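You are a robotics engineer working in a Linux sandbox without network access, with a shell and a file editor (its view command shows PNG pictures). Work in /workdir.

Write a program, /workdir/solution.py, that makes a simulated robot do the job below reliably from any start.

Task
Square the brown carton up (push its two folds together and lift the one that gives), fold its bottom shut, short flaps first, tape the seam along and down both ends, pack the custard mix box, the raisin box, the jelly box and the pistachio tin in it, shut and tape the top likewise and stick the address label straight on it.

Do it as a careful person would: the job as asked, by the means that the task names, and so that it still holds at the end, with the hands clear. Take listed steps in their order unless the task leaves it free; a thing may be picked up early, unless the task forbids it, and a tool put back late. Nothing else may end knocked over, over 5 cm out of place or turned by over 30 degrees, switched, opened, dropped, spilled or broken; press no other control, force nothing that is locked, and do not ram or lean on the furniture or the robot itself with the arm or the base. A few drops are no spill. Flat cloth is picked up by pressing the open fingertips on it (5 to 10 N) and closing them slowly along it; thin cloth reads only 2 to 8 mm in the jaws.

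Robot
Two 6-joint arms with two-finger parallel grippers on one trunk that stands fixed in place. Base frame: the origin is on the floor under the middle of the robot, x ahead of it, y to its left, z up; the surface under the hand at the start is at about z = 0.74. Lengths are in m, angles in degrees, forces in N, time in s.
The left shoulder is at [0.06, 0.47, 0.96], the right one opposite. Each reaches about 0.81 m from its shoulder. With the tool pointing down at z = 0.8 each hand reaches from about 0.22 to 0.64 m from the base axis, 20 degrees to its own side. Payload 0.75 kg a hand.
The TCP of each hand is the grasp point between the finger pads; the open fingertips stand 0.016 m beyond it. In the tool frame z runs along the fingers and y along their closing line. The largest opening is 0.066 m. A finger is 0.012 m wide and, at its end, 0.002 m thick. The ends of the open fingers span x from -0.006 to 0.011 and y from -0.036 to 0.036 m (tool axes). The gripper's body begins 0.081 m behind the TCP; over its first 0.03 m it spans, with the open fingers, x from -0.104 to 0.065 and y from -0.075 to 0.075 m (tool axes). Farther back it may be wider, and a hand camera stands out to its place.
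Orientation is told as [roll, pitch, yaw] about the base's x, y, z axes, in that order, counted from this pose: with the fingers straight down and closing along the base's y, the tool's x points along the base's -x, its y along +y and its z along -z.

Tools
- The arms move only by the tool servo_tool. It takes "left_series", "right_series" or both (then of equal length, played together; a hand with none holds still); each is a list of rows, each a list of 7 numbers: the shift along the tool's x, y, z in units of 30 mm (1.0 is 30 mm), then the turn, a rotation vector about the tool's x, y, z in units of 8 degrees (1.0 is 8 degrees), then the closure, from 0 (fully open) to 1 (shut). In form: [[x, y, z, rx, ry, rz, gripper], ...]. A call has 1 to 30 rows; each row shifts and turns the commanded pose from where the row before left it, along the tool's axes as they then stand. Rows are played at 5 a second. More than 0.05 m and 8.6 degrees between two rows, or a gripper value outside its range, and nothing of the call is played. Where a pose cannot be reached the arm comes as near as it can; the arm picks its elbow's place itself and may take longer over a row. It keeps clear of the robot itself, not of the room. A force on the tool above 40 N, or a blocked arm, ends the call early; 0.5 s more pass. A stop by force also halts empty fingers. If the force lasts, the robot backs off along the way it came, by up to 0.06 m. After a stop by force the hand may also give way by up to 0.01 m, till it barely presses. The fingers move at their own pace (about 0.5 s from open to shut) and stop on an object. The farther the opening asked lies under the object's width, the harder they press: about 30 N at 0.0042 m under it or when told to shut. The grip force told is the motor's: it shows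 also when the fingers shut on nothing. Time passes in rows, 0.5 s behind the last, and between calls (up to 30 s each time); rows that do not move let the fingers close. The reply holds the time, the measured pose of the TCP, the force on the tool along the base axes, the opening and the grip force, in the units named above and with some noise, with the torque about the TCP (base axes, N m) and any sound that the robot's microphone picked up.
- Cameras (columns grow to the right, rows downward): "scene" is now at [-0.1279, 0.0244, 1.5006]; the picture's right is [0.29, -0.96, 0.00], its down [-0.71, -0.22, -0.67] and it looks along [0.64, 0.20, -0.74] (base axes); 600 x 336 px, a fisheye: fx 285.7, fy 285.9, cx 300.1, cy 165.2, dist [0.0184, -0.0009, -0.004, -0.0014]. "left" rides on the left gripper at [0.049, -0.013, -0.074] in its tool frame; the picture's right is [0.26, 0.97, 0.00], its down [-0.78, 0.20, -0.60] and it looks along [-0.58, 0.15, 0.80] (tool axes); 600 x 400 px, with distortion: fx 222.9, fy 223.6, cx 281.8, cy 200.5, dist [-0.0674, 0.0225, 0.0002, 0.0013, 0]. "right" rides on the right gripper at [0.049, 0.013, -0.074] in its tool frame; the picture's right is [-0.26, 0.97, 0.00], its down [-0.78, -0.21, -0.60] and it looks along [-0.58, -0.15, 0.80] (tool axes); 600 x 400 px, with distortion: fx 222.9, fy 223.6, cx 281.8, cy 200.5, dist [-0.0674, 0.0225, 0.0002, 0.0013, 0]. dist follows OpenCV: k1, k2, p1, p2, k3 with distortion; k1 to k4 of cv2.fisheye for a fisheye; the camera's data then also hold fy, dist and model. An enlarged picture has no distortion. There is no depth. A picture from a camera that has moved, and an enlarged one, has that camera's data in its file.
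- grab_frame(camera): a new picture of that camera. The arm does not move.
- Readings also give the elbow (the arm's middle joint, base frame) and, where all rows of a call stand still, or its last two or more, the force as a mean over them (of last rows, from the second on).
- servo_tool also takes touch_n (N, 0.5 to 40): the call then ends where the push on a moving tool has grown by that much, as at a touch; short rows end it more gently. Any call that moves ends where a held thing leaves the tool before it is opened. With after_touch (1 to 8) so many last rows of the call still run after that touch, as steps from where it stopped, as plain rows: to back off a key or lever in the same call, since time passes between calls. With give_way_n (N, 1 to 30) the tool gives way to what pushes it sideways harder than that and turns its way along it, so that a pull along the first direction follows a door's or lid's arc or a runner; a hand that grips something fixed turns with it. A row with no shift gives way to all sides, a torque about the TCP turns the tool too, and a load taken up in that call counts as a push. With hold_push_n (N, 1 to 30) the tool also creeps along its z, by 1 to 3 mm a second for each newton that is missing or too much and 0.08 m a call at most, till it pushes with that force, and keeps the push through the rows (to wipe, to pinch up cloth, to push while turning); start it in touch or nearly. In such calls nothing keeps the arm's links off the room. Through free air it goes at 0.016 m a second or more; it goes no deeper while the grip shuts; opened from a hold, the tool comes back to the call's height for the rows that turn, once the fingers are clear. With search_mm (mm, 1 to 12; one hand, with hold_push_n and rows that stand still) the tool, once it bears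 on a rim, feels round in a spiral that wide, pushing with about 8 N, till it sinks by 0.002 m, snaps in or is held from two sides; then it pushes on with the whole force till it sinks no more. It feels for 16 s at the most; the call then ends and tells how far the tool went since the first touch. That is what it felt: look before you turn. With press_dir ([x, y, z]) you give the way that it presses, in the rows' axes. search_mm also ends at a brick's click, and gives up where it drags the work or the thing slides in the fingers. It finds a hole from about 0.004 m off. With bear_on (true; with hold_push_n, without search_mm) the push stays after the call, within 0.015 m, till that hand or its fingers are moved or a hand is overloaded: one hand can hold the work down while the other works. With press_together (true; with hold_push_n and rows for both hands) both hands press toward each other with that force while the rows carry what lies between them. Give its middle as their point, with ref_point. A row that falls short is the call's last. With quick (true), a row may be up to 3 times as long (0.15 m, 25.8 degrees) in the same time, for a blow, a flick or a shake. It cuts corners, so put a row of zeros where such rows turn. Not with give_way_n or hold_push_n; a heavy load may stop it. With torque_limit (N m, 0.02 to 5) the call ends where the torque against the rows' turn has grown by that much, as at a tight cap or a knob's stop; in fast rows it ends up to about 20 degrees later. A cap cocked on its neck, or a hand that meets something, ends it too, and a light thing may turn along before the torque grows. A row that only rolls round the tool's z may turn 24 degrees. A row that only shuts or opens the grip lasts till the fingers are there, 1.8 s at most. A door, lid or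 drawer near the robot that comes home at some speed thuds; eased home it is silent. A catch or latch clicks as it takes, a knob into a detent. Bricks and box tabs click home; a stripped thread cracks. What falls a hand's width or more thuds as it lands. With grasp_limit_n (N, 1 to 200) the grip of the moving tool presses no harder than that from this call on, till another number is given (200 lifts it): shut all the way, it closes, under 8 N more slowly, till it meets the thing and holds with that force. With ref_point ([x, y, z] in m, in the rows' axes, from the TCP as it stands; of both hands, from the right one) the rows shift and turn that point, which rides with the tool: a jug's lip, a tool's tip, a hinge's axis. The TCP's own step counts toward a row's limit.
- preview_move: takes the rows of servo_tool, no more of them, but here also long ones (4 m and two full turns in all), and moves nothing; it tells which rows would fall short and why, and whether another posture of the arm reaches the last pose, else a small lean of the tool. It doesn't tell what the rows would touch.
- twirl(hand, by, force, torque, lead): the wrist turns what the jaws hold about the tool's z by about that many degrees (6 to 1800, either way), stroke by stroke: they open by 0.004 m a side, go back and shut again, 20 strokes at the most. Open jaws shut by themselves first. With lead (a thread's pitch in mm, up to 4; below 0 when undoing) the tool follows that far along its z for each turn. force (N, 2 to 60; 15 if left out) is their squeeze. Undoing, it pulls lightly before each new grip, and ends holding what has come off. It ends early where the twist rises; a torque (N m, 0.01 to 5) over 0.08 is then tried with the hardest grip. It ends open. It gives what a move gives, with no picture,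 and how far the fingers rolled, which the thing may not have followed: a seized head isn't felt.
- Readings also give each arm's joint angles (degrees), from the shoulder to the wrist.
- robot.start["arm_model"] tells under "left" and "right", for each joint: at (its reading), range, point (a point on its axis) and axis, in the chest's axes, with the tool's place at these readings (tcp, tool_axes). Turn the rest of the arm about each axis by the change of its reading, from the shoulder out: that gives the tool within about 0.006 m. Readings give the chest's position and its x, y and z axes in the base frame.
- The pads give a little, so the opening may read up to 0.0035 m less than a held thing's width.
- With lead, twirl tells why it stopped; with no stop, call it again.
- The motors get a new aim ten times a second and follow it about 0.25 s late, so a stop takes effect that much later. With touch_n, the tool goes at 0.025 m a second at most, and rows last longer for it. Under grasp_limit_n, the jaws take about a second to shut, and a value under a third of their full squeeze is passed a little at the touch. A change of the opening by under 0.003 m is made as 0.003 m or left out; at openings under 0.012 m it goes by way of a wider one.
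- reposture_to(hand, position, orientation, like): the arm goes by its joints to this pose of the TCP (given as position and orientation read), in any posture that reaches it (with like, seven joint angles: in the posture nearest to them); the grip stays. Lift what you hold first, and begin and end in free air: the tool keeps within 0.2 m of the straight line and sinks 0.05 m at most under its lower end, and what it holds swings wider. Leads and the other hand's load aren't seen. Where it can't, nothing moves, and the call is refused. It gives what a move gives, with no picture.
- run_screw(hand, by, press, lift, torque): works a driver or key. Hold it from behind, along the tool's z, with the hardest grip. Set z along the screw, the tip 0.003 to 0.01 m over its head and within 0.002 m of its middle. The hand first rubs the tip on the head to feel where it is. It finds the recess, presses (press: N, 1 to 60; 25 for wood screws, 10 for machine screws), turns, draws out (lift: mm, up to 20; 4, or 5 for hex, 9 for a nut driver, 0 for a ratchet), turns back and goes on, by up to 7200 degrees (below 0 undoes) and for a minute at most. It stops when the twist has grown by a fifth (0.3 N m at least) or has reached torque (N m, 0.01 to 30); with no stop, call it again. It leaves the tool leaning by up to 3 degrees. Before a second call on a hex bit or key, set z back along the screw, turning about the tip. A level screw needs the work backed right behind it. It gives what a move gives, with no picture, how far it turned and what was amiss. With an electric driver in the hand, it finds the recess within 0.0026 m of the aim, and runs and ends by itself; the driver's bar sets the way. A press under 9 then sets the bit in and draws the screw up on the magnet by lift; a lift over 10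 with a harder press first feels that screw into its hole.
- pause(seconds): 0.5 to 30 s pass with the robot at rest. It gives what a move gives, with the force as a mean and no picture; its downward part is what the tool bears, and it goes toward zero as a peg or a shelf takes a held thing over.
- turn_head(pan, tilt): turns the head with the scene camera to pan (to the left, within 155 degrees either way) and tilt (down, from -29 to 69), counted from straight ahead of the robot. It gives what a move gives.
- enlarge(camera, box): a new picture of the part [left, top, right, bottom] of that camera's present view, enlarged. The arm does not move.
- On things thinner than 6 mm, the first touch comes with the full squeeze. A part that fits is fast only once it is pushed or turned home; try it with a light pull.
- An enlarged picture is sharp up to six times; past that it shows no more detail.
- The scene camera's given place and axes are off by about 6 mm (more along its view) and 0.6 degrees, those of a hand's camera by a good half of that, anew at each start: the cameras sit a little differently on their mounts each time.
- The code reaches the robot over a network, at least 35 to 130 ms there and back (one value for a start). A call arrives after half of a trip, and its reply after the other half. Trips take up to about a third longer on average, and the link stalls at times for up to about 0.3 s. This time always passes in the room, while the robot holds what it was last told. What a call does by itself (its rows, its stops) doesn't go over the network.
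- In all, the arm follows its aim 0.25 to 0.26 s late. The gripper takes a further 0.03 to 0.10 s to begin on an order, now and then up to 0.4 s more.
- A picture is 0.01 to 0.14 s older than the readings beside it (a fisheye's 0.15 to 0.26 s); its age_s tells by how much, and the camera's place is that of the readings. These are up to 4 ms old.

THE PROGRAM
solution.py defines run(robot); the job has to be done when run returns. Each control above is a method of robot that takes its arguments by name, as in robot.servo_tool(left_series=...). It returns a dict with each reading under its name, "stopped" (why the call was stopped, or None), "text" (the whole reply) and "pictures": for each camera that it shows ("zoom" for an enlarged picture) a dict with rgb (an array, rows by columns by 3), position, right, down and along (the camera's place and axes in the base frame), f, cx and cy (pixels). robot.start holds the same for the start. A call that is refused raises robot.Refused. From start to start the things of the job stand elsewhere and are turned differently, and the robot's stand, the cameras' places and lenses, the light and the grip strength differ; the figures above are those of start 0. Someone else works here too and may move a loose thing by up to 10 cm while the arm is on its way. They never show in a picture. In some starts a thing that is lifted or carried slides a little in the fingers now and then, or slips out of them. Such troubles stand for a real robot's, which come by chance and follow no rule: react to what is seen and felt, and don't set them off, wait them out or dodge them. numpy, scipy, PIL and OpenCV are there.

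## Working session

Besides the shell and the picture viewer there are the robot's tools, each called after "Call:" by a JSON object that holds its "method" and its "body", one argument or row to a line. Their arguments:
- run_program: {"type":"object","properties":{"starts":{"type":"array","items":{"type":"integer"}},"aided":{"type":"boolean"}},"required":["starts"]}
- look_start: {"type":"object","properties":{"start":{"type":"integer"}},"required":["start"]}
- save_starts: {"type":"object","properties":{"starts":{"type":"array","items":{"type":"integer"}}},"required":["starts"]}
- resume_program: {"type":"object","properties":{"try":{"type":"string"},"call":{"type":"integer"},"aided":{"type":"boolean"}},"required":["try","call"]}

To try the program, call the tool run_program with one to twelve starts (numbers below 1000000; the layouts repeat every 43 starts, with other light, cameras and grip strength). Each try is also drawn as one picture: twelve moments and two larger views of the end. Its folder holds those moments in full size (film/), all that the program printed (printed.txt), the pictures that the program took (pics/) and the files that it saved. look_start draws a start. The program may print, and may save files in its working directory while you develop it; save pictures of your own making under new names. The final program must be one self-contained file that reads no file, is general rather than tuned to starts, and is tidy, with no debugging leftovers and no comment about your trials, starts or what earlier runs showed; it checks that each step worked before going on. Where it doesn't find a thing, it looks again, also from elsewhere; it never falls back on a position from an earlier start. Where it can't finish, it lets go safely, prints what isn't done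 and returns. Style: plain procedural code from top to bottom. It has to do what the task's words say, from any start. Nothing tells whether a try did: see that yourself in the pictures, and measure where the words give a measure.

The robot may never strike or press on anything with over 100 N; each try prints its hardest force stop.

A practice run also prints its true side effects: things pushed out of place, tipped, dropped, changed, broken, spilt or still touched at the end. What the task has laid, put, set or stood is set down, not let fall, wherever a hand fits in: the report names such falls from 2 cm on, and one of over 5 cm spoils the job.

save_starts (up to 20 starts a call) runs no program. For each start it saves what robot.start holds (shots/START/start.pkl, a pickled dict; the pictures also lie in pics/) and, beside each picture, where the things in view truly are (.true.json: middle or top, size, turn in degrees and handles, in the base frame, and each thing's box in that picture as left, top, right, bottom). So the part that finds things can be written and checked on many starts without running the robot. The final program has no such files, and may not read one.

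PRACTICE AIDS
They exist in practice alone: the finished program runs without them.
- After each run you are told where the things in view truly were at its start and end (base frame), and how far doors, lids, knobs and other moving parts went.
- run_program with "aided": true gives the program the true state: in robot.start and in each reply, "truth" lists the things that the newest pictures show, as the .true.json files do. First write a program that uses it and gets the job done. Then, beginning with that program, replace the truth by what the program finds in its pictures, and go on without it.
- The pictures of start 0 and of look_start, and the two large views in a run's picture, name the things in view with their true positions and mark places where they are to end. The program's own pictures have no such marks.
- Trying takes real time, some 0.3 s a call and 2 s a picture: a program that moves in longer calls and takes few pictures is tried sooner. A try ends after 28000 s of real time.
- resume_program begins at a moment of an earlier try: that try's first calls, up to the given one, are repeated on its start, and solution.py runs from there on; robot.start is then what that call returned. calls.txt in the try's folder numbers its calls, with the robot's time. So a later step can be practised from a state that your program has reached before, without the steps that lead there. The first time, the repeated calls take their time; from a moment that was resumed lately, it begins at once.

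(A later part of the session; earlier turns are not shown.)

Call:
{"method": "run_program", "body": {
  "starts": [1,3,4,6,7,9,10,12,13,15,17,20],
  "aided": true
}}

```text
start 1: the program ran to its end; ended at 793 s after 582 calls; force stops 0; side effects: none; picture: runs/120_start1/film.png
truly, at the start (base frame, m): brown carton middle [0.396, -0.12, 0.742], turned -88.0 degrees; custard mix box middle [0.338, 0.145, 0.771], turned -87.0 degrees; brown carton inside top [0.349, -0.121, 0.818], turned -88.0 degrees; raisin box middle [0.448, 0.14, 0.765], turned -87.0 degrees; jelly box middle [0.448, 0.26, 0.764], turned -3.0 degrees; pistachio tin middle [0.338, 0.27, 0.771], turned -90.0 degrees; address label middle [0.591, 0.16, 0.815], turned -122.0 degrees; goods board middle [0.398, 0.2, 0.745], turned -90.0 degrees; brown carton left bottom flap middle [0.308, -0.093, 0.748], turned to 0.0 degrees (shut 90.0, open 0.0); brown carton front bottom flap middle [0.305, -0.123, 0.742], turned to 0.0 degrees (shut 90.0, open 0.0); brown carton left wall middle [0.395, -0.089, 0.748], turned to 2.0 degrees (shut 90.0, open 0.0); brown carton back bottom flap middle [0.31, -0.273, 0.751], turned to 0.0 degrees (shut 90.0, open 0.0); brown carton left top flap middle [0.482, -0.086, 0.748], turned to 0.0 degrees (shut 90.0, open 0.0); label feeder middle [0.613, 0.146, 0.777], turned -122.0 degrees; brown carton front top flap middle [0.487, -0.116, 0.742], turned to 0.0 degrees (shut 90.0, open 0.0); brown carton back wall middle [0.402, -0.269, 0.751], turned to 178.0 degrees (shut 90.0, open 0.0)
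truly, at the end (base frame, m): brown carton middle [0.311, -0.251, 0.869], turned -58.0 degrees; custard mix box middle [0.338, 0.145, 0.771], turned -87.0 degrees; brown carton inside top [0.376, -0.21, 0.916], turned -58.0 degrees; raisin box middle [0.448, 0.14, 0.765], turned -87.0 degrees; jelly box middle [0.448, 0.26, 0.764], turned -3.0 degrees; pistachio tin middle [0.338, 0.27, 0.771], turned -90.0 degrees; address label middle [0.591, 0.16, 0.815], turned -122.0 degrees; brown carton right wall middle [0.433, -0.301, 0.869], turned to 88.9 degrees (shut 90.0, open 0.0); goods board middle [0.398, 0.2, 0.745], turned -90.0 degrees; red tape gun middle [0.522, -0.354, 0.769], turned -161.0 degrees; brown carton right top flap middle [0.433, -0.301, 0.782], turned to 0.1 degrees (shut 90.0, open 0.0)
truly, parts that move: brown carton left bottom flap turns from 90 (shut) to 0 (open) degrees: 0 at the start, 0 to 0 on the way, 0 at the end; brown carton front bottom flap turns from 90 (shut) to 0 (open) degrees: 0 at the start, 0 to 0 on the way, 0 at the end; brown carton left wall turns from 90 (shut) to 0 (open) degrees: 2 at the start, 2 to 135 on the way, 89.1 at the end; brown carton back bottom flap turns from 90 (shut) to 0 (open) degrees: 0 at the start, -12.6 to 0 on the way, -1.3 at the end; brown carton left top flap turns from 90 (shut) to 0 (open) degrees: 0 at the start, 0 to 0 on the way, -0 at the end; brown carton front top flap turns from 90 (shut) to 0 (open) degrees: 0 at the start, 0 to 1.4 on the way, 1.4 at the end; brown carton back wall turns from 90 (shut) to 0 (open) degrees: 178 at the start, 45 to 178 on the way, 91.1 at the end; brown carton right bottom flap turns from 90 (shut) to 0 (open) degrees: -0 at the start, -0 to -0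 on the way, -0 at the end

start 3: the program ran to its end; ended at 273 s after 141 calls; force stops 0; side effects: kit gun on the floor; picture: runs/120_start3/film.png
truly, at the start (base frame, m): brown carton middle [0.451, -0.134, 0.742], turned -98.0 degrees; custard mix box middle [0.338, 0.095, 0.771], turned -87.0 degrees; brown carton inside top [0.404, -0.127, 0.818], turned -98.0 degrees; raisin box middle [0.448, 0.09, 0.765], turned -87.0 degrees; jelly box middle [0.448, 0.21, 0.764], turned -3.0 degrees; pistachio tin middle [0.338, 0.22, 0.771], turned -90.0 degrees; address label middle [0.653, 0.081, 0.815], turned -124.0 degrees; goods board middle [0.398, 0.15, 0.745], turned -90.0 degrees; brown carton left bottom flap middle [0.369, -0.092, 0.748], turned to 0.0 degrees (shut 90.0, open 0.0); brown carton front bottom flap middle [0.361, -0.121, 0.742], turned to 0.0 degrees (shut 90.0, open 0.0); brown carton left wall middle [0.455, -0.105, 0.748], turned to 2.0 degrees (shut 90.0, open 0.0); brown carton back bottom flap middle [0.339, -0.269, 0.751], turned to 0.0 degrees (shut 90.0, open 0.0); brown carton back wall middle [0.429, -0.283, 0.751], turned to 178.0 degrees (shut 90.0, open 0.0); brown carton left top flap middle [0.542, -0.117, 0.748], turned to 0.0 degrees (shut 90.0, open 0.0); brown carton front top flap middle [0.541, -0.148, 0.742], turned to 0.0 degrees (shut 90.0, open 0.0); brown carton back top flap middle [0.519, -0.296, 0.751], turned to 0.0 degrees (shut 90.0, open 0.0)
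truly, at the end (base frame, m): brown carton middle [0.315, -0.25, 0.869], turned -58.0 degrees; custard mix box middle [0.338, 0.095, 0.771], turned -87.0 degrees; brown carton inside top [0.38, -0.209, 0.916], turned -58.0 degrees; raisin box middle [0.448, 0.09, 0.765], turned -87.0 degrees; jelly box middle [0.448, 0.21, 0.764], turned -3.0 degrees; pistachio tin middle [0.338, 0.22, 0.771], turned -90.0 degrees; address label middle [0.653, 0.081, 0.815], turned -124.0 degrees; brown carton right bottom flap middle [0.438, -0.3, 0.956], turned to -0.0 degrees (shut 90.0, open 0.0); brown carton front bottom flap middle [0.315, -0.25, 0.96], turned to -0.0 degrees (shut 90.0, open 0.0); brown carton right wall middle [0.438, -0.3, 0.869], turned to 89.0 degrees (shut 90.0, open 0.0); brown carton right top flap middle [0.438, -0.3, 0.782], turned to 0.0 degrees (shut 90.0, open 0.0); goods board middle [0.398, 0.15, 0.745], turned -90.0 degrees
truly, parts that move: brown carton left bottom flap turns from 90 (shut) to 0 (open) degrees: 0 at the start, 0 to 0 on the way, 0 at the end; brown carton front bottom flap turns from 90 (shut) to 0 (open) degrees: 0 at the start, 0 to 0 on the way, -0 at the end; brown carton left wall turns from 90 (shut) to 0 (open) degrees: 2 at the start, 2 to 134.7 on the way, 89 at the end; brown carton back bottom flap turns from 90 (shut) to 0 (open) degrees: 0 at the start, -10.4 to 0 on the way, -1.3 at the end; brown carton back wall turns from 90 (shut) to 0 (open) degrees: 178 at the start, 45.3 to 178 on the way, 91 at the end; brown carton left top flap turns from 90 (shut) to 0 (open) degrees: 0 at the start, 0 to 0 on the way, 0 at the end; brown carton front top flap turns from 90 (shut) to 0 (open) degrees: 0 at the start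, 0 to 1.4 on the way, 1.4 at the end; brown carton back top flap turns from 90 (shut) to 0 (open) degrees: 0 at the start, 0 to 0.1 on the way, 0.1 at the end

start 4: the program ran to its end; ended at 662 s after 380 calls; force stops 0; side effects: none; picture: runs/120_start4/film.png
truly, at the start (base frame, m): brown carton middle [0.403, -0.134, 0.742], turned -84.0 degrees; custard mix box middle [0.323, 0.081, 0.771], turned -92.0 degrees; brown carton inside top [0.356, -0.139, 0.818], turned -84.0 degrees; raisin box middle [0.432, 0.066, 0.765], turned -92.0 degrees; jelly box middle [0.443, 0.186, 0.764], turned -8.0 degrees; pistachio tin middle [0.334, 0.206, 0.771], turned -95.0 degrees; address label middle [0.628, 0.099, 0.815], turned -86.0 degrees; brown carton left bottom flap middle [0.313, -0.113, 0.748], turned to 0.0 degrees (shut 90.0, open 0.0); brown carton front bottom flap middle [0.312, -0.144, 0.742], turned to 0.0 degrees (shut 90.0, open 0.0); brown carton left wall middle [0.4, -0.104, 0.748], turned to 2.0 degrees (shut 90.0, open 0.0); brown carton left top flap middle [0.487, -0.095, 0.748], turned to 0.0 degrees (shut 90.0, open 0.0); brown carton front top flap middle [0.494, -0.125, 0.742], turned to 0.0 degrees (shut 90.0, open 0.0); brown carton back bottom flap middle [0.328, -0.293, 0.751], turned to 0.0 degrees (shut 90.0, open 0.0); brown carton back wall middle [0.419, -0.283, 0.751], turned to 178.0 degrees (shut 90.0, open 0.0); goods board middle [0.388, 0.131, 0.745], turned -95.0 degrees; brown carton back top flap middle [0.51, -0.274, 0.751], turned to 0.0 degrees (shut 90.0, open 0.0)
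truly, at the end (base frame, m): brown carton middle [0.305, -0.234, 0.869], turned -53.0 degrees; custard mix box middle [0.323, 0.081, 0.771], turned -92.0 degrees; raisin box middle [0.432, 0.066, 0.765], turned -92.0 degrees; jelly box middle [0.443, 0.186, 0.764], turned -8.0 degrees; pistachio tin middle [0.334, 0.206, 0.771], turned -95.0 degrees; address label middle [0.628, 0.099, 0.815], turned -86.0 degrees; red tape gun middle [0.513, -0.512, 0.769], turned 33.0 degrees; brown carton right bottom flap middle [0.432, -0.276, 0.956], turned to -0.0 degrees (shut 90.0, open 0.0); brown carton right wall middle [0.432, -0.276, 0.869], turned to 87.9 degrees (shut 90.0, open 0.0); brown carton right top flap middle [0.431, -0.275, 0.782], turned to 1.3 degrees (shut 90.0, open 0.0); brown carton front bottom flap middle [0.305, -0.234, 0.96], turned to 0.0 degrees (shut 90.0, open 0.0); brown carton front top flap middle [0.306, -0.233, 0.778], turned to 1.3 degrees (shut 90.0, open 0.0)
truly, parts that move: brown carton left bottom flap turns from 90 (shut) to 0 (open) degrees: 0 at the start, 0 to 0 on the way, 0 at the end; brown carton front bottom flap turns from 90 (shut) to 0 (open) degrees: 0 at the start, 0 to 0 on the way, 0 at the end; brown carton left wall turns from 90 (shut) to 0 (open) degrees: 2 at the start, 2 to 134.2 on the way, 88.2 at the end; brown carton left top flap turns from 90 (shut) to 0 (open) degrees: 0 at the start, 0 to 0 on the way, 0 at the end; brown carton front top flap turns from 90 (shut) to 0 (open) degrees: 0 at the start, 0 to 1.3 on the way, 1.3 at the end; brown carton back bottom flap turns from 90 (shut) to 0 (open) degrees: 0 at the start, -9.8 to 0 on the way, -1.4 at the end; brown carton back wall turns from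 90 (shut) to 0 (open) degrees: 178 at the start, 45.8 to 178 on the way, 92.1 at the end; brown carton back top flap turns from 90 (shut) to 0 (open) degrees: 0 at the start, 0 to 0.1 on the way, 0.1 at the end

start 6: the program ran to its end; ended at 354 s after 212 calls; force stops 0; side effects: none; picture: runs/120_start6/film.png
truly, at the start (base frame, m): brown carton middle [0.381, -0.045, 0.742], turned -79.0 degrees; custard mix box middle [0.405, 0.32, 0.771], turned 113.0 degrees; brown carton inside top [0.335, -0.054, 0.818], turned -79.0 degrees; raisin box middle [0.3, 0.287, 0.765], turned 113.0 degrees; jelly box middle [0.341, 0.174, 0.764], turned -163.0 degrees; pistachio tin middle [0.448, 0.203, 0.771], turned 110.0 degrees; address label middle [0.615, 0.106, 0.815], turned -97.0 degrees; goods board middle [0.367, 0.248, 0.745], turned 110.0 degrees; brown carton left bottom flap middle [0.29, -0.032, 0.748], turned to 0.0 degrees (shut 90.0, open 0.0); brown carton front bottom flap middle [0.292, -0.063, 0.742], turned to 0.0 degrees (shut 90.0, open 0.0); brown carton left wall middle [0.375, -0.015, 0.748], turned to 2.0 degrees (shut 90.0, open 0.0); brown carton back bottom flap middle [0.321, -0.21, 0.751], turned to 0.0 degrees (shut 90.0, open 0.0); brown carton left top flap middle [0.461, 0.002, 0.748], turned to 0.0 degrees (shut 90.0, open 0.0); brown carton back wall middle [0.411, -0.192, 0.751], turned to 178.0 degrees (shut 90.0, open 0.0); brown carton front top flap middle [0.471, -0.027, 0.742], turned to 0.0 degrees (shut 90.0, open 0.0); brown carton back top flap middle [0.5, -0.174, 0.751], turned to 0.0 degrees (shut 90.0, open 0.0)
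truly, at the end (base frame, m): brown carton middle [0.309, -0.245, 0.869], turned -59.0 degrees; custard mix box middle [0.405, 0.32, 0.771], turned 113.0 degrees; brown carton inside top [0.375, -0.206, 0.916], turned -59.0 degrees; raisin box middle [0.3, 0.287, 0.765], turned 113.0 degrees; jelly box middle [0.341, 0.174, 0.764], turned -163.0 degrees; pistachio tin middle [0.448, 0.203, 0.771], turned 110.0 degrees; address label middle [0.615, 0.106, 0.815], turned -97.0 degrees; brown carton right bottom flap middle [0.431, -0.298, 0.956], turned to -0.0 degrees (shut 90.0, open 0.0); goods board middle [0.367, 0.248, 0.745], turned 110.0 degrees; brown carton right wall middle [0.431, -0.298, 0.869], turned to 89.1 degrees (shut 90.0, open 0.0); brown carton front bottom flap middle [0.309, -0.245, 0.96], turned to 0.0 degrees (shut 90.0, open 0.0); brown carton right top flap middle [0.431, -0.298, 0.782], turned to -0.0 degrees (shut 90.0, open 0.0); red tape gun middle [0.543, -0.317, 0.789], turned -75.0 degrees
truly, parts that move: brown carton left bottom flap turns from 90 (shut) to 0 (open) degrees: 0 at the start, 0 to 0 on the way, 0 at the end; brown carton front bottom flap turns from 90 (shut) to 0 (open) degrees: 0 at the start, 0 to 0 on the way, 0 at the end; brown carton left wall turns from 90 (shut) to 0 (open) degrees: 2 at the start, 2 to 134.8 on the way, 88.7 at the end; brown carton back bottom flap turns from 90 (shut) to 0 (open) degrees: 0 at the start, -10.9 to 0 on the way, -1.4 at the end; brown carton left top flap turns from 90 (shut) to 0 (open) degrees: 0 at the start, 0 to 0 on the way, -0 at the end; brown carton back wall turns from 90 (shut) to 0 (open) degrees: 178 at the start, 45.2 to 178 on the way, 90.9 at the end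; brown carton front top flap turns from 90 (shut) to 0 (open) degrees: 0 at the start, 0 to 1.4 on the way, 1.4 at the end; brown carton back top flap turns from 90 (shut) to 0 (open) degrees: 0 at the start, 0 to 0.1 on the way, 0.1 at the end

start 7: the program ran to its end; ended at 681 s after 394 calls; force stops 0; side effects: none; picture: runs/120_start7/film.png
truly, at the start (base frame, m): brown carton middle [0.398, -0.175, 0.742], turned -98.0 degrees; custard mix box middle [0.35, 0.13, 0.771], turned -105.0 degrees; brown carton inside top [0.351, -0.169, 0.818], turned -98.0 degrees; raisin box middle [0.453, 0.09, 0.765], turned -105.0 degrees; jelly box middle [0.491, 0.204, 0.764], turned -21.0 degrees; pistachio tin middle [0.389, 0.248, 0.771], turned -108.0 degrees; address label middle [0.64, 0.063, 0.815], turned -98.0 degrees; goods board middle [0.424, 0.163, 0.745], turned -108.0 degrees; brown carton left bottom flap middle [0.315, -0.133, 0.748], turned to 0.0 degrees (shut 90.0, open 0.0); brown carton front bottom flap middle [0.308, -0.163, 0.742], turned to 0.0 degrees (shut 90.0, open 0.0); brown carton left wall middle [0.402, -0.145, 0.748], turned to 2.0 degrees (shut 90.0, open 0.0); brown carton left top flap middle [0.489, -0.157, 0.748], turned to 0.0 degrees (shut 90.0, open 0.0); brown carton back bottom flap middle [0.287, -0.311, 0.751], turned to 0.0 degrees (shut 90.0, open 0.0); brown carton front top flap middle [0.488, -0.187, 0.742], turned to 0.0 degrees (shut 90.0, open 0.0); brown carton back wall middle [0.378, -0.324, 0.751], turned to 178.0 degrees (shut 90.0, open 0.0); brown carton back top flap middle [0.468, -0.336, 0.751], turned to 0.0 degrees (shut 90.0, open 0.0)
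truly, at the end (base frame, m): brown carton middle [0.298, -0.21, 0.869], turned -63.0 degrees; custard mix box middle [0.35, 0.13, 0.771], turned -105.0 degrees; brown carton inside top [0.366, -0.175, 0.916], turned -63.0 degrees; raisin box middle [0.453, 0.09, 0.765], turned -105.0 degrees; jelly box middle [0.491, 0.204, 0.764], turned -21.0 degrees; pistachio tin middle [0.389, 0.248, 0.771], turned -108.0 degrees; address label middle [0.64, 0.063, 0.815], turned -98.0 degrees; red tape gun middle [0.486, -0.4, 0.827], turned 134.0 degrees; brown carton right bottom flap middle [0.416, -0.275, 0.956], turned to 0.0 degrees (shut 90.0, open 0.0); brown carton right wall middle [0.416, -0.275, 0.869], turned to 86.7 degrees (shut 90.0, open 0.0); brown carton front bottom flap middle [0.298, -0.21, 0.96], turned to 0.0 degrees (shut 90.0, open 0.0); goods board middle [0.424, 0.163, 0.745], turned -108.0 degrees; brown carton right top flap middle [0.416, -0.274, 0.782], turned to 1.1 degrees (shut 90.0, open 0.0)
truly, parts that move: brown carton left bottom flap turns from 90 (shut) to 0 (open) degrees: 0 at the start, 0 to 0 on the way, 0 at the end; brown carton front bottom flap turns from 90 (shut) to 0 (open) degrees: 0 at the start, 0 to 0 on the way, 0 at the end; brown carton left wall turns from 90 (shut) to 0 (open) degrees: 2 at the start, 2 to 134.7 on the way, 88.7 at the end; brown carton left top flap turns from 90 (shut) to 0 (open) degrees: 0 at the start, 0 to 0 on the way, 0 at the end; brown carton back bottom flap turns from 90 (shut) to 0 (open) degrees: 0 at the start, -11.4 to 0 on the way, -1.2 at the end; brown carton front top flap turns from 90 (shut) to 0 (open) degrees: 0 at the start, 0 to 1.4 on the way, 1.3 at the end; brown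 carton back wall turns from 90 (shut) to 0 (open) degrees: 178 at the start, 45.3 to 178 on the way, 93.3 at the end; brown carton back top flap turns from 90 (shut) to 0 (open) degrees: 0 at the start, 0 to 0.1 on the way, 0.1 at the end

start 9: the program ran to its end; ended at 847 s after 479 calls; force stops 1, the hardest at 42 N; side effects: none; picture: runs/120_start9/film.png
truly, at the start (base frame, m): brown carton middle [0.402, -0.173, 0.742], turned -91.0 degrees; custard mix box middle [0.319, 0.089, 0.771], turned -91.0 degrees; brown carton inside top [0.355, -0.172, 0.818], turned -91.0 degrees; raisin box middle [0.428, 0.076, 0.765], turned -91.0 degrees; jelly box middle [0.438, 0.195, 0.764], turned -7.0 degrees; pistachio tin middle [0.329, 0.214, 0.771], turned -94.0 degrees; address label middle [0.623, 0.057, 0.815], turned -116.0 degrees; brown carton left bottom flap middle [0.315, -0.141, 0.748], turned to 0.0 degrees (shut 90.0, open 0.0); brown carton front bottom flap middle [0.311, -0.171, 0.742], turned to 0.0 degrees (shut 90.0, open 0.0); brown carton left wall middle [0.403, -0.143, 0.748], turned to 2.0 degrees (shut 90.0, open 0.0); brown carton left top flap middle [0.49, -0.145, 0.748], turned to 0.0 degrees (shut 90.0, open 0.0); brown carton front top flap middle [0.493, -0.175, 0.742], turned to 0.0 degrees (shut 90.0, open 0.0); brown carton back bottom flap middle [0.307, -0.321, 0.751], turned to 0.0 degrees (shut 90.0, open 0.0); brown carton back wall middle [0.399, -0.323, 0.751], turned to 178.0 degrees (shut 90.0, open 0.0); goods board middle [0.383, 0.139, 0.745], turned -94.0 degrees; brown carton back top flap middle [0.49, -0.325, 0.751], turned to 0.0 degrees (shut 90.0, open 0.0)
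truly, at the end (base frame, m): brown carton middle [0.311, -0.196, 0.869], turned -56.0 degrees; custard mix box middle [0.319, 0.089, 0.771], turned -91.0 degrees; raisin box middle [0.428, 0.076, 0.765], turned -91.0 degrees; jelly box middle [0.438, 0.195, 0.764], turned -7.0 degrees; address label middle [0.623, 0.057, 0.815], turned -116.0 degrees; red tape gun middle [0.468, -0.583, 0.769], turned -4.0 degrees; brown carton right bottom flap middle [0.44, -0.252, 0.956], turned to -0.0 degrees (shut 90.0, open 0.0); brown carton right wall middle [0.44, -0.252, 0.869], turned to 81.0 degrees (shut 90.0, open 0.0); brown carton right top flap middle [0.44, -0.251, 0.782], turned to 1.2 degrees (shut 90.0, open 0.0); brown carton front bottom flap middle [0.311, -0.196, 0.96], turned to 0.0 degrees (shut 90.0, open 0.0); brown carton front top flap middle [0.312, -0.195, 0.778], turned to 0.8 degrees (shut 90.0, open 0.0)
truly, parts that move: brown carton left bottom flap turns from 90 (shut) to 0 (open) degrees: 0 at the start, 0 to 0 on the way, 0 at the end; brown carton front bottom flap turns from 90 (shut) to 0 (open) degrees: 0 at the start, 0 to 0 on the way, 0 at the end; brown carton left wall turns from 90 (shut) to 0 (open) degrees: 2 at the start, 2 to 135 on the way, 89.6 at the end; brown carton left top flap turns from 90 (shut) to 0 (open) degrees: 0 at the start, 0 to 0 on the way, 0 at the end; brown carton front top flap turns from 90 (shut) to 0 (open) degrees: 0 at the start, 0 to 1.4 on the way, 0.8 at the end; brown carton back bottom flap turns from 90 (shut) to 0 (open) degrees: 0 at the start, -11.2 to 0 on the way, -1.3 at the end; brown carton back wall turns from 90 (shut) to 0 (open) degrees: 178 at the start, 45 to 178 on the way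, 99 at the end; brown carton back top flap turns from 90 (shut) to 0 (open) degrees: 0 at the start, 0 to 0.1 on the way, 0.1 at the end

start 10: the program ran to its end; ended at 915 s after 529 calls; force stops 0; side effects: none; picture: runs/120_start10/film.png
truly, at the start (base frame, m): brown carton middle [0.441, -0.085, 0.742], turned -109.0 degrees; custard mix box middle [0.288, 0.145, 0.771], turned -87.0 degrees; brown carton inside top [0.397, -0.07, 0.818], turned -109.0 degrees; raisin box middle [0.398, 0.14, 0.765], turned -87.0 degrees; jelly box middle [0.398, 0.26, 0.764], turned -3.0 degrees; pistachio tin middle [0.288, 0.27, 0.771], turned -90.0 degrees; address label middle [0.572, 0.15, 0.815], turned -90.0 degrees; goods board middle [0.348, 0.2, 0.745], turned -90.0 degrees; brown carton left bottom flap middle [0.368, -0.028, 0.748], turned to 0.0 degrees (shut 90.0, open 0.0); brown carton front bottom flap middle [0.355, -0.055, 0.742], turned to 0.0 degrees (shut 90.0, open 0.0); label feeder middle [0.598, 0.15, 0.777], turned -90.0 degrees; brown carton back bottom flap middle [0.307, -0.197, 0.751], turned to 0.0 degrees (shut 90.0, open 0.0); brown carton left wall middle [0.451, -0.056, 0.748], turned to 2.0 degrees (shut 90.0, open 0.0); brown carton back wall middle [0.393, -0.227, 0.751], turned to 178.0 degrees (shut 90.0, open 0.0); brown carton left top flap middle [0.534, -0.084, 0.748], turned to 0.0 degrees (shut 90.0, open 0.0); brown carton front top flap middle [0.528, -0.114, 0.742], turned to 0.0 degrees (shut 90.0, open 0.0)
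truly, at the end (base frame, m): brown carton middle [0.292, -0.21, 0.869], turned -61.0 degrees; custard mix box middle [0.288, 0.145, 0.771], turned -87.0 degrees; brown carton inside top [0.358, -0.172, 0.916], turned -61.0 degrees; raisin box middle [0.398, 0.14, 0.765], turned -87.0 degrees; jelly box middle [0.398, 0.26, 0.764], turned -3.0 degrees; pistachio tin middle [0.288, 0.27, 0.771], turned -90.0 degrees; address label middle [0.572, 0.15, 0.815], turned -90.0 degrees; red tape gun middle [0.481, -0.49, 0.769], turned 9.0 degrees; brown carton right bottom flap middle [0.414, -0.273, 0.956], turned to -0.0 degrees (shut 90.0, open 0.0); brown carton right wall middle [0.415, -0.272, 0.869], turned to 83.9 degrees (shut 90.0, open 0.0); brown carton right top flap middle [0.414, -0.272, 0.782], turned to 1.5 degrees (shut 90.0, open 0.0); brown carton front bottom flap middle [0.292, -0.21, 0.96], turned to 0.0 degrees (shut 90.0, open 0.0); brown carton front top flap middle [0.292, -0.21, 0.778], turned to 1.3 degrees (shut 90.0, open 0.0); brown carton back bottom flap middle [0.433, -0.148, 0.96], turned to -1.2 degrees (shut 90.0, open 0.0); brown carton back wall middle [0.433, -0.149, 0.869], turned to 96.1 degrees (shut 90.0, open 0.0); goods board middle [0.348, 0.2, 0.745], turned -90.0 degrees
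truly, parts that move: brown carton left bottom flap turns from 90 (shut) to 0 (open) degrees: 0 at the start, 0 to 0 on the way, 0 at the end; brown carton front bottom flap turns from 90 (shut) to 0 (open) degrees: 0 at the start, 0 to 0 on the way, 0 at the end; brown carton back bottom flap turns from 90 (shut) to 0 (open) degrees: 0 at the start, -10.7 to 0 on the way, -1.2 at the end; brown carton left wall turns from 90 (shut) to 0 (open) degrees: 2 at the start, 2 to 134.1 on the way, 88.8 at the end; brown carton back wall turns from 90 (shut) to 0 (open) degrees: 178 at the start, 45.9 to 178 on the way, 96.1 at the end; brown carton left top flap turns from 90 (shut) to 0 (open) degrees: 0 at the start, 0 to 0 on the way, -0 at the end; brown carton front top flap turns from 90 (shut) to 0 (open) degrees: 0 at the start, 0 to 1.4 on the way, 1.3 at the end; brown carton right bottom flap turns from 90 (shut) to 0 (open) degrees: -0 at the start, -0 to -0 on the way, -0 at the end

start 12: the program ran to its end; ended at 298 s after 146 calls; force stops 0; side effects: none; picture: runs/120_start12/film.png
truly, at the start (base frame, m): brown carton middle [0.424, -0.077, 0.742], turned -96.0 degrees; custard mix box middle [0.291, 0.18, 0.771], turned -95.0 degrees; brown carton inside top [0.377, -0.073, 0.818], turned -96.0 degrees; raisin box middle [0.399, 0.161, 0.765], turned -95.0 degrees; jelly box middle [0.415, 0.28, 0.764], turned -11.0 degrees; pistachio tin middle [0.307, 0.304, 0.771], turned -98.0 degrees; address label middle [0.545, 0.141, 0.815], turned -83.0 degrees; brown carton left bottom flap middle [0.34, -0.039, 0.748], turned to 0.0 degrees (shut 90.0, open 0.0); brown carton front bottom flap middle [0.333, -0.068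, 0.742], turned to 0.0 degrees (shut 90.0, open 0.0); brown carton left wall middle [0.427, -0.047, 0.748], turned to 2.0 degrees (shut 90.0, open 0.0); brown carton back bottom flap middle [0.319, -0.217, 0.751], turned to 0.0 degrees (shut 90.0, open 0.0); brown carton back wall middle [0.409, -0.226, 0.751], turned to 178.0 degrees (shut 90.0, open 0.0); goods board middle [0.358, 0.227, 0.745], turned -98.0 degrees; brown carton left top flap middle [0.514, -0.056, 0.748], turned to 0.0 degrees (shut 90.0, open 0.0); brown carton front top flap middle [0.515, -0.086, 0.742], turned to 0.0 degrees (shut 90.0, open 0.0); brown carton back top flap middle [0.5, -0.235, 0.751], turned to 0.0 degrees (shut 90.0, open 0.0)
truly, at the end (base frame, m): brown carton middle [0.305, -0.25, 0.869], turned -58.0 degrees; custard mix box middle [0.291, 0.18, 0.771], turned -95.0 degrees; brown carton inside top [0.37, -0.209, 0.916], turned -58.0 degrees; raisin box middle [0.399, 0.161, 0.765], turned -95.0 degrees; jelly box middle [0.415, 0.28, 0.764], turned -11.0 degrees; pistachio tin middle [0.307, 0.304, 0.771], turned -98.0 degrees; address label middle [0.545, 0.141, 0.815], turned -83.0 degrees; brown carton right bottom flap middle [0.428, -0.301, 0.956], turned to -0.0 degrees (shut 90.0, open 0.0); goods board middle [0.358, 0.227, 0.745], turned -98.0 degrees; brown carton front bottom flap middle [0.305, -0.25, 0.96], turned to 0.0 degrees (shut 90.0, open 0.0); brown carton right wall middle [0.428, -0.301, 0.869], turned to 88.7 degrees (shut 90.0, open 0.0); brown carton right top flap middle [0.428, -0.301, 0.782], turned to 0.0 degrees (shut 90.0, open 0.0)
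truly, parts that move: brown carton left bottom flap turns from 90 (shut) to 0 (open) degrees: 0 at the start, 0 to 0 on the way, 0 at the end; brown carton front bottom flap turns from 90 (shut) to 0 (open) degrees: 0 at the start, 0 to 0 on the way, 0 at the end; brown carton left wall turns from 90 (shut) to 0 (open) degrees: 2 at the start, 2 to 134.8 on the way, 88.7 at the end; brown carton back bottom flap turns from 90 (shut) to 0 (open) degrees: 0 at the start, -12 to 0 on the way, -1.5 at the end; brown carton back wall turns from 90 (shut) to 0 (open) degrees: 178 at the start, 45.2 to 178 on the way, 91.3 at the end; brown carton left top flap turns from 90 (shut) to 0 (open) degrees: 0 at the start, 0 to 0 on the way, -0 at the end; brown carton front top flap turns from 90 (shut) to 0 (open) degrees: 0 at the start, 0 to 1.4 on the way, 1.4 at the end; brown carton back top flap turns from 90 (shut) to 0 (open) degrees: 0 at the start, 0 to 0 on the way, 0 at the end

start 13: the program ran to its end; ended at 905 s after 651 calls; force stops 0; side effects: none; picture: runs/120_start13/film.png
truly, at the start (base frame, m): custard mix box middle [0.311, 0.177, 0.771], turned -86.0 degrees; brown carton inside top [0.348, -0.043, 0.818], turned -76.0 degrees; raisin box middle [0.421, 0.174, 0.765], turned -86.0 degrees; jelly box middle [0.419, 0.294, 0.764], turned -2.0 degrees; pistachio tin middle [0.309, 0.302, 0.771], turned -89.0 degrees; address label middle [0.632, 0.216, 0.815], turned -97.0 degrees; goods board middle [0.37, 0.233, 0.745], turned -89.0 degrees; brown carton left bottom flap middle [0.301, -0.023, 0.748], turned to 0.0 degrees (shut 90.0, open 0.0); brown carton front bottom flap middle [0.305, -0.053, 0.742], turned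 to 0.0 degrees (shut 90.0, open 0.0); brown carton left wall middle [0.386, -0.002, 0.748], turned to 2.0 degrees (shut 90.0, open 0.0); brown carton back bottom flap middle [0.34, -0.199, 0.751], turned to 0.0 degrees (shut 90.0, open 0.0); label feeder middle [0.658, 0.213, 0.777], turned -97.0 degrees; brown carton back wall middle [0.429, -0.177, 0.751], turned to 178.0 degrees (shut 90.0, open 0.0); brown carton left top flap middle [0.471, 0.018, 0.748], turned to 0.0 degrees (shut 90.0, open 0.0); brown carton front top flap middle [0.482, -0.01, 0.742], turned to 0.0 degrees (shut 90.0, open 0.0); brown carton back top flap middle [0.518, -0.156, 0.751], turned to 0.0 degrees (shut 90.0, open 0.0)
truly, at the end (base frame, m): brown carton middle [0.313, -0.249, 0.869], turned -58.0 degrees; custard mix box middle [0.311, 0.177, 0.771], turned -86.0 degrees; raisin box middle [0.421, 0.174, 0.765], turned -86.0 degrees; jelly box middle [0.419, 0.294, 0.764], turned -2.0 degrees; pistachio tin middle [0.309, 0.302, 0.771], turned -89.0 degrees; address label middle [0.632, 0.216, 0.815], turned -97.0 degrees; goods board middle [0.37, 0.233, 0.745], turned -89.0 degrees; brown carton front bottom flap middle [0.313, -0.249, 0.96], turned to 0.0 degrees (shut 90.0, open 0.0); brown carton right wall middle [0.436, -0.299, 0.869], turned to 89.4 degrees (shut 90.0, open 0.0); brown carton right top flap middle [0.435, -0.299, 0.782], turned to -0.0 degrees (shut 90.0, open 0.0)
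truly, parts that move: brown carton left bottom flap turns from 90 (shut) to 0 (open) degrees: 0 at the start, 0 to 0 on the way, 0 at the end; brown carton front bottom flap turns from 90 (shut) to 0 (open) degrees: 0 at the start, 0 to 0 on the way, 0 at the end; brown carton left wall turns from 90 (shut) to 0 (open) degrees: 2 at the start, 2 to 135 on the way, 89.4 at the end; brown carton back bottom flap turns from 90 (shut) to 0 (open) degrees: 0 at the start, -10.5 to 0 on the way, -1.4 at the end; brown carton back wall turns from 90 (shut) to 0 (open) degrees: 178 at the start, 45 to 178 on the way, 90.6 at the end; brown carton left top flap turns from 90 (shut) to 0 (open) degrees: 0 at the start, 0 to 0 on the way, 0 at the end; brown carton front top flap turns from 90 (shut) to 0 (open) degrees: 0 at the start, 0 to 1.4 on the way, 1.4 at the end; brown carton back top flap turns from 90 (shut) to 0 (open) degrees: 0 at the start, 0 to 0 on the way, 0 at the end

start 15: the program ran to its end; ended at 579 s after 352 calls; force stops 0; side effects: none; picture: runs/120_start15/film.png
truly, at the start (base frame, m): brown carton middle [0.36, -0.169, 0.742], turned -66.0 degrees; custard mix box middle [0.299, 0.081, 0.771], turned -94.0 degrees; brown carton inside top [0.316, -0.188, 0.818], turned -66.0 degrees; raisin box middle [0.408, 0.062, 0.765], turned -94.0 degrees; jelly box middle [0.423, 0.181, 0.764], turned -10.0 degrees; pistachio tin middle [0.315, 0.205, 0.771], turned -97.0 degrees; address label middle [0.596, 0.016, 0.815], turned -89.0 degrees; brown carton left wall middle [0.347, -0.142, 0.748], turned to 2.0 degrees (shut 90.0, open 0.0); brown carton left top flap middle [0.428, -0.107, 0.748], turned to 0.0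 degrees (shut 90.0, open 0.0); brown carton front top flap middle [0.443, -0.133, 0.742], turned to 0.0 degrees (shut 90.0, open 0.0); brown carton left bottom flap middle [0.267, -0.177, 0.748], turned to 0.0 degrees (shut 90.0, open 0.0); brown carton front bottom flap middle [0.276, -0.206, 0.742], turned to 0.0 degrees (shut 90.0, open 0.0); brown carton back wall middle [0.42, -0.307, 0.751], turned to 178.0 degrees (shut 90.0, open 0.0); brown carton back top flap middle [0.503, -0.27, 0.751], turned to 0.0 degrees (shut 90.0, open 0.0); brown carton back bottom flap middle [0.336, -0.343, 0.751], turned to 0.0 degrees (shut 90.0, open 0.0); goods board middle [0.366, 0.128, 0.745], turned -97.0 degrees
truly, at the end (base frame, m): brown carton middle [0.293, -0.224, 0.869], turned -62.0 degrees; custard mix box middle [0.299, 0.081, 0.771], turned -94.0 degrees; raisin box middle [0.408, 0.062, 0.765], turned -94.0 degrees; jelly box middle [0.423, 0.181, 0.764], turned -10.0 degrees; pistachio tin middle [0.315, 0.205, 0.771], turned -97.0 degrees; address label middle [0.596, 0.016, 0.815], turned -89.0 degrees; red tape gun middle [0.47, -0.433, 0.827], turned 141.0 degrees; brown carton right bottom flap middle [0.412, -0.285, 0.956], turned to 0.0 degrees (shut 90.0, open 0.0); brown carton right wall middle [0.412, -0.285, 0.869], turned to 87.8 degrees (shut 90.0, open 0.0); brown carton front bottom flap middle [0.293, -0.224, 0.96], turned to 0.2 degrees (shut 90.0, open 0.0); brown carton right top flap middle [0.412, -0.284, 0.782], turned to 1.5 degrees (shut 90.0, open 0.0)
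truly, parts that move: brown carton left wall turns from 90 (shut) to 0 (open) degrees: 2 at the start, 2 to 135 on the way, 89.6 at the end; brown carton left top flap turns from 90 (shut) to 0 (open) degrees: 0 at the start, 0 to 0.1 on the way, 0.1 at the end; brown carton front top flap turns from 90 (shut) to 0 (open) degrees: 0 at the start, 0 to 1.4 on the way, 1.4 at the end; brown carton left bottom flap turns from 90 (shut) to 0 (open) degrees: 0 at the start, 0 to 0.2 on the way, 0.2 at the end; brown carton front bottom flap turns from 90 (shut) to 0 (open) degrees: 0 at the start, 0 to 0.3 on the way, 0.2 at the end; brown carton back wall turns from 90 (shut) to 0 (open) degrees: 178 at the start, 45 to 178 on the way, 92.2 at the end; brown carton back top flap turns from 90 (shut) to 0 (open) degrees: 0 at the start, 0 to 0.3 on the way, 0.3 at the end; brown carton back bottom flap turns from 90 (shut) to 0 (open) degrees: 0 at the start, -11.2 to 0.3 on the way, -0.8 at the end

start 17: the program ran to its end; ended at 282 s after 144 calls; force stops 0; side effects: none; picture: runs/120_start17/film.png
truly, at the start (base frame, m): brown carton middle [0.401, -0.031, 0.742], turned -71.0 degrees; custard mix box middle [0.324, 0.178, 0.771], turned -88.0 degrees; brown carton inside top [0.356, -0.046, 0.818], turned -71.0 degrees; raisin box middle [0.434, 0.171, 0.765], turned -88.0 degrees; jelly box middle [0.435, 0.291, 0.764], turned -4.0 degrees; pistachio tin middle [0.325, 0.303, 0.771], turned -91.0 degrees; address label middle [0.603, 0.163, 0.815], turned -59.0 degrees; goods board middle [0.384, 0.232, 0.745], turned -91.0 degrees; brown carton left bottom flap middle [0.308, -0.031, 0.748], turned to 0.0 degrees (shut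 90.0, open 0.0); brown carton left wall middle [0.391, -0.003, 0.748], turned to 2.0 degrees (shut 90.0, open 0.0); brown carton front bottom flap middle [0.314, -0.06, 0.742], turned to 0.0 degrees (shut 90.0, open 0.0); brown carton left top flap middle [0.474, 0.025, 0.748], turned to 0.0 degrees (shut 90.0, open 0.0); brown carton back bottom flap middle [0.362, -0.202, 0.751], turned to 0.0 degrees (shut 90.0, open 0.0); brown carton back wall middle [0.449, -0.173, 0.751], turned to 178.0 degrees (shut 90.0, open 0.0); brown carton front top flap middle [0.487, -0.002, 0.742], turned to 0.0 degrees (shut 90.0, open 0.0); brown carton back top flap middle [0.535, -0.144, 0.751], turned to 0.0 degrees (shut 90.0, open 0.0)
truly, at the end (base frame, m): brown carton middle [0.295, -0.206, 0.869], turned -49.0 degrees; custard mix box middle [0.324, 0.178, 0.771], turned -88.0 degrees; brown carton inside top [0.353, -0.156, 0.916], turned -49.0 degrees; raisin box middle [0.434, 0.172, 0.765], turned -88.0 degrees; jelly box middle [0.435, 0.292, 0.764], turned -4.0 degrees; pistachio tin middle [0.325, 0.303, 0.771], turned -91.0 degrees; address label middle [0.603, 0.163, 0.815], turned -59.0 degrees; goods board middle [0.384, 0.232, 0.745], turned -91.0 degrees; brown carton right bottom flap middle [0.424, -0.237, 0.956], turned to -0.1 degrees (shut 90.0, open 0.0); brown carton front bottom flap middle [0.295, -0.206, 0.96], turned to 0.0 degrees (shut 90.0, open 0.0); brown carton right wall middle [0.424, -0.237, 0.869], turned to 89.0 degrees (shut 90.0, open 0.0)
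truly, parts that move: brown carton left bottom flap turns from 90 (shut) to 0 (open) degrees: 0 at the start, 0 to 0 on the way, 0 at the end; brown carton left wall turns from 90 (shut) to 0 (open) degrees: 2 at the start, 2 to 134.8 on the way, 88.8 at the end; brown carton front bottom flap turns from 90 (shut) to 0 (open) degrees: 0 at the start, 0 to 0 on the way, 0 at the end; brown carton left top flap turns from 90 (shut) to 0 (open) degrees: 0 at the start, 0 to 0 on the way, 0 at the end; brown carton back bottom flap turns from 90 (shut) to 0 (open) degrees: 0 at the start, -11.3 to 0 on the way, -1.4 at the end; brown carton back wall turns from 90 (shut) to 0 (open) degrees: 178 at the start, 45.2 to 178 on the way, 91 at the end; brown carton front top flap turns from 90 (shut) to 0 (open) degrees: 0 at the start, 0 to 1.4 on the way, 1.1 at the end; brown carton back top flap turns from 90 (shut) to 0 (open) degrees: 0 at the start, 0 to 0 on the way, 0 at the end

start 20: the program ran to its end; ended at 383 s after 227 calls; force stops 0; side effects: none; picture: runs/120_start20/film.png
truly, at the start (base frame, m): custard mix box middle [0.32, 0.103, 0.771], turned -93.0 degrees; brown carton inside top [0.398, -0.125, 0.818], turned -94.0 degrees; raisin box middle [0.429, 0.087, 0.765], turned -93.0 degrees; jelly box middle [0.442, 0.206, 0.764], turned -9.0 degrees; pistachio tin middle [0.333, 0.227, 0.771], turned -96.0 degrees; address label middle [0.661, 0.092, 0.815], turned -115.0 degrees; brown carton left bottom flap middle [0.36, -0.091, 0.748], turned to 0.0 degrees (shut 90.0, open 0.0); brown carton front bottom flap middle [0.353, -0.121, 0.742], turned to 0.0 degrees (shut 90.0, open 0.0); brown carton back bottom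 flap middle [0.342, -0.271, 0.751], turned to 0.0 degrees (shut 90.0, open 0.0); brown carton left wall middle [0.447, -0.098, 0.748], turned to 2.0 degrees (shut 90.0, open 0.0); brown carton back wall middle [0.433, -0.278, 0.751], turned to 178.0 degrees (shut 90.0, open 0.0); goods board middle [0.386, 0.152, 0.745], turned -96.0 degrees; brown carton left top flap middle [0.534, -0.105, 0.748], turned to 0.0 degrees (shut 90.0, open 0.0); brown carton front top flap middle [0.536, -0.135, 0.742], turned to 0.0 degrees (shut 90.0, open 0.0); brown carton back top flap middle [0.524, -0.285, 0.751], turned to 0.0 degrees (shut 90.0, open 0.0)
truly, at the end (base frame, m): brown carton middle [0.317, -0.236, 0.869], turned -58.0 degrees; custard mix box middle [0.32, 0.103, 0.771], turned -93.0 degrees; raisin box middle [0.429, 0.087, 0.765], turned -93.0 degrees; jelly box middle [0.442, 0.206, 0.764], turned -9.0 degrees; pistachio tin middle [0.333, 0.227, 0.771], turned -96.0 degrees; address label middle [0.661, 0.092, 0.815], turned -115.0 degrees; red tape gun middle [0.51, -0.412, 0.827], turned 129.0 degrees; brown carton right bottom flap middle [0.44, -0.286, 0.956], turned to -0.0 degrees (shut 90.0, open 0.0); brown carton right wall middle [0.44, -0.286, 0.869], turned to 88.7 degrees (shut 90.0, open 0.0); brown carton front bottom flap middle [0.317, -0.236, 0.96], turned to 0.0 degrees (shut 90.0, open 0.0); brown carton right top flap middle [0.439, -0.285, 0.782], turned to 1.4 degrees (shut 90.0, open 0.0); goods board middle [0.386, 0.152, 0.745], turned -96.0 degrees
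truly, parts that move: brown carton left bottom flap turns from 90 (shut) to 0 (open) degrees: 0 at the start, 0 to 0 on the way, 0 at the end; brown carton front bottom flap turns from 90 (shut) to 0 (open) degrees: 0 at the start, 0 to 0 on the way, 0 at the end; brown carton back bottom flap turns from 90 (shut) to 0 (open) degrees: 0 at the start, -10.8 to 0 on the way, -1.5 at the end; brown carton left wall turns from 90 (shut) to 0 (open) degrees: 2 at the start, 2 to 134.9 on the way, 89 at the end; brown carton back wall turns from 90 (shut) to 0 (open) degrees: 178 at the start, 45.1 to 178 on the way, 91.3 at the end; brown carton left top flap turns from 90 (shut) to 0 (open) degrees: 0 at the start, 0 to 0 on the way, -0 at the end; brown carton front top flap turns from 90 (shut) to 0 (open) degrees: 0 at the start, 0 to 1.3 on the way, 1.3 at the end; brown carton back top flap turns from 90 (shut) to 0 (open) degrees: 0 at the start, 0 to 0.1 on the way, 0.1 at the end
```

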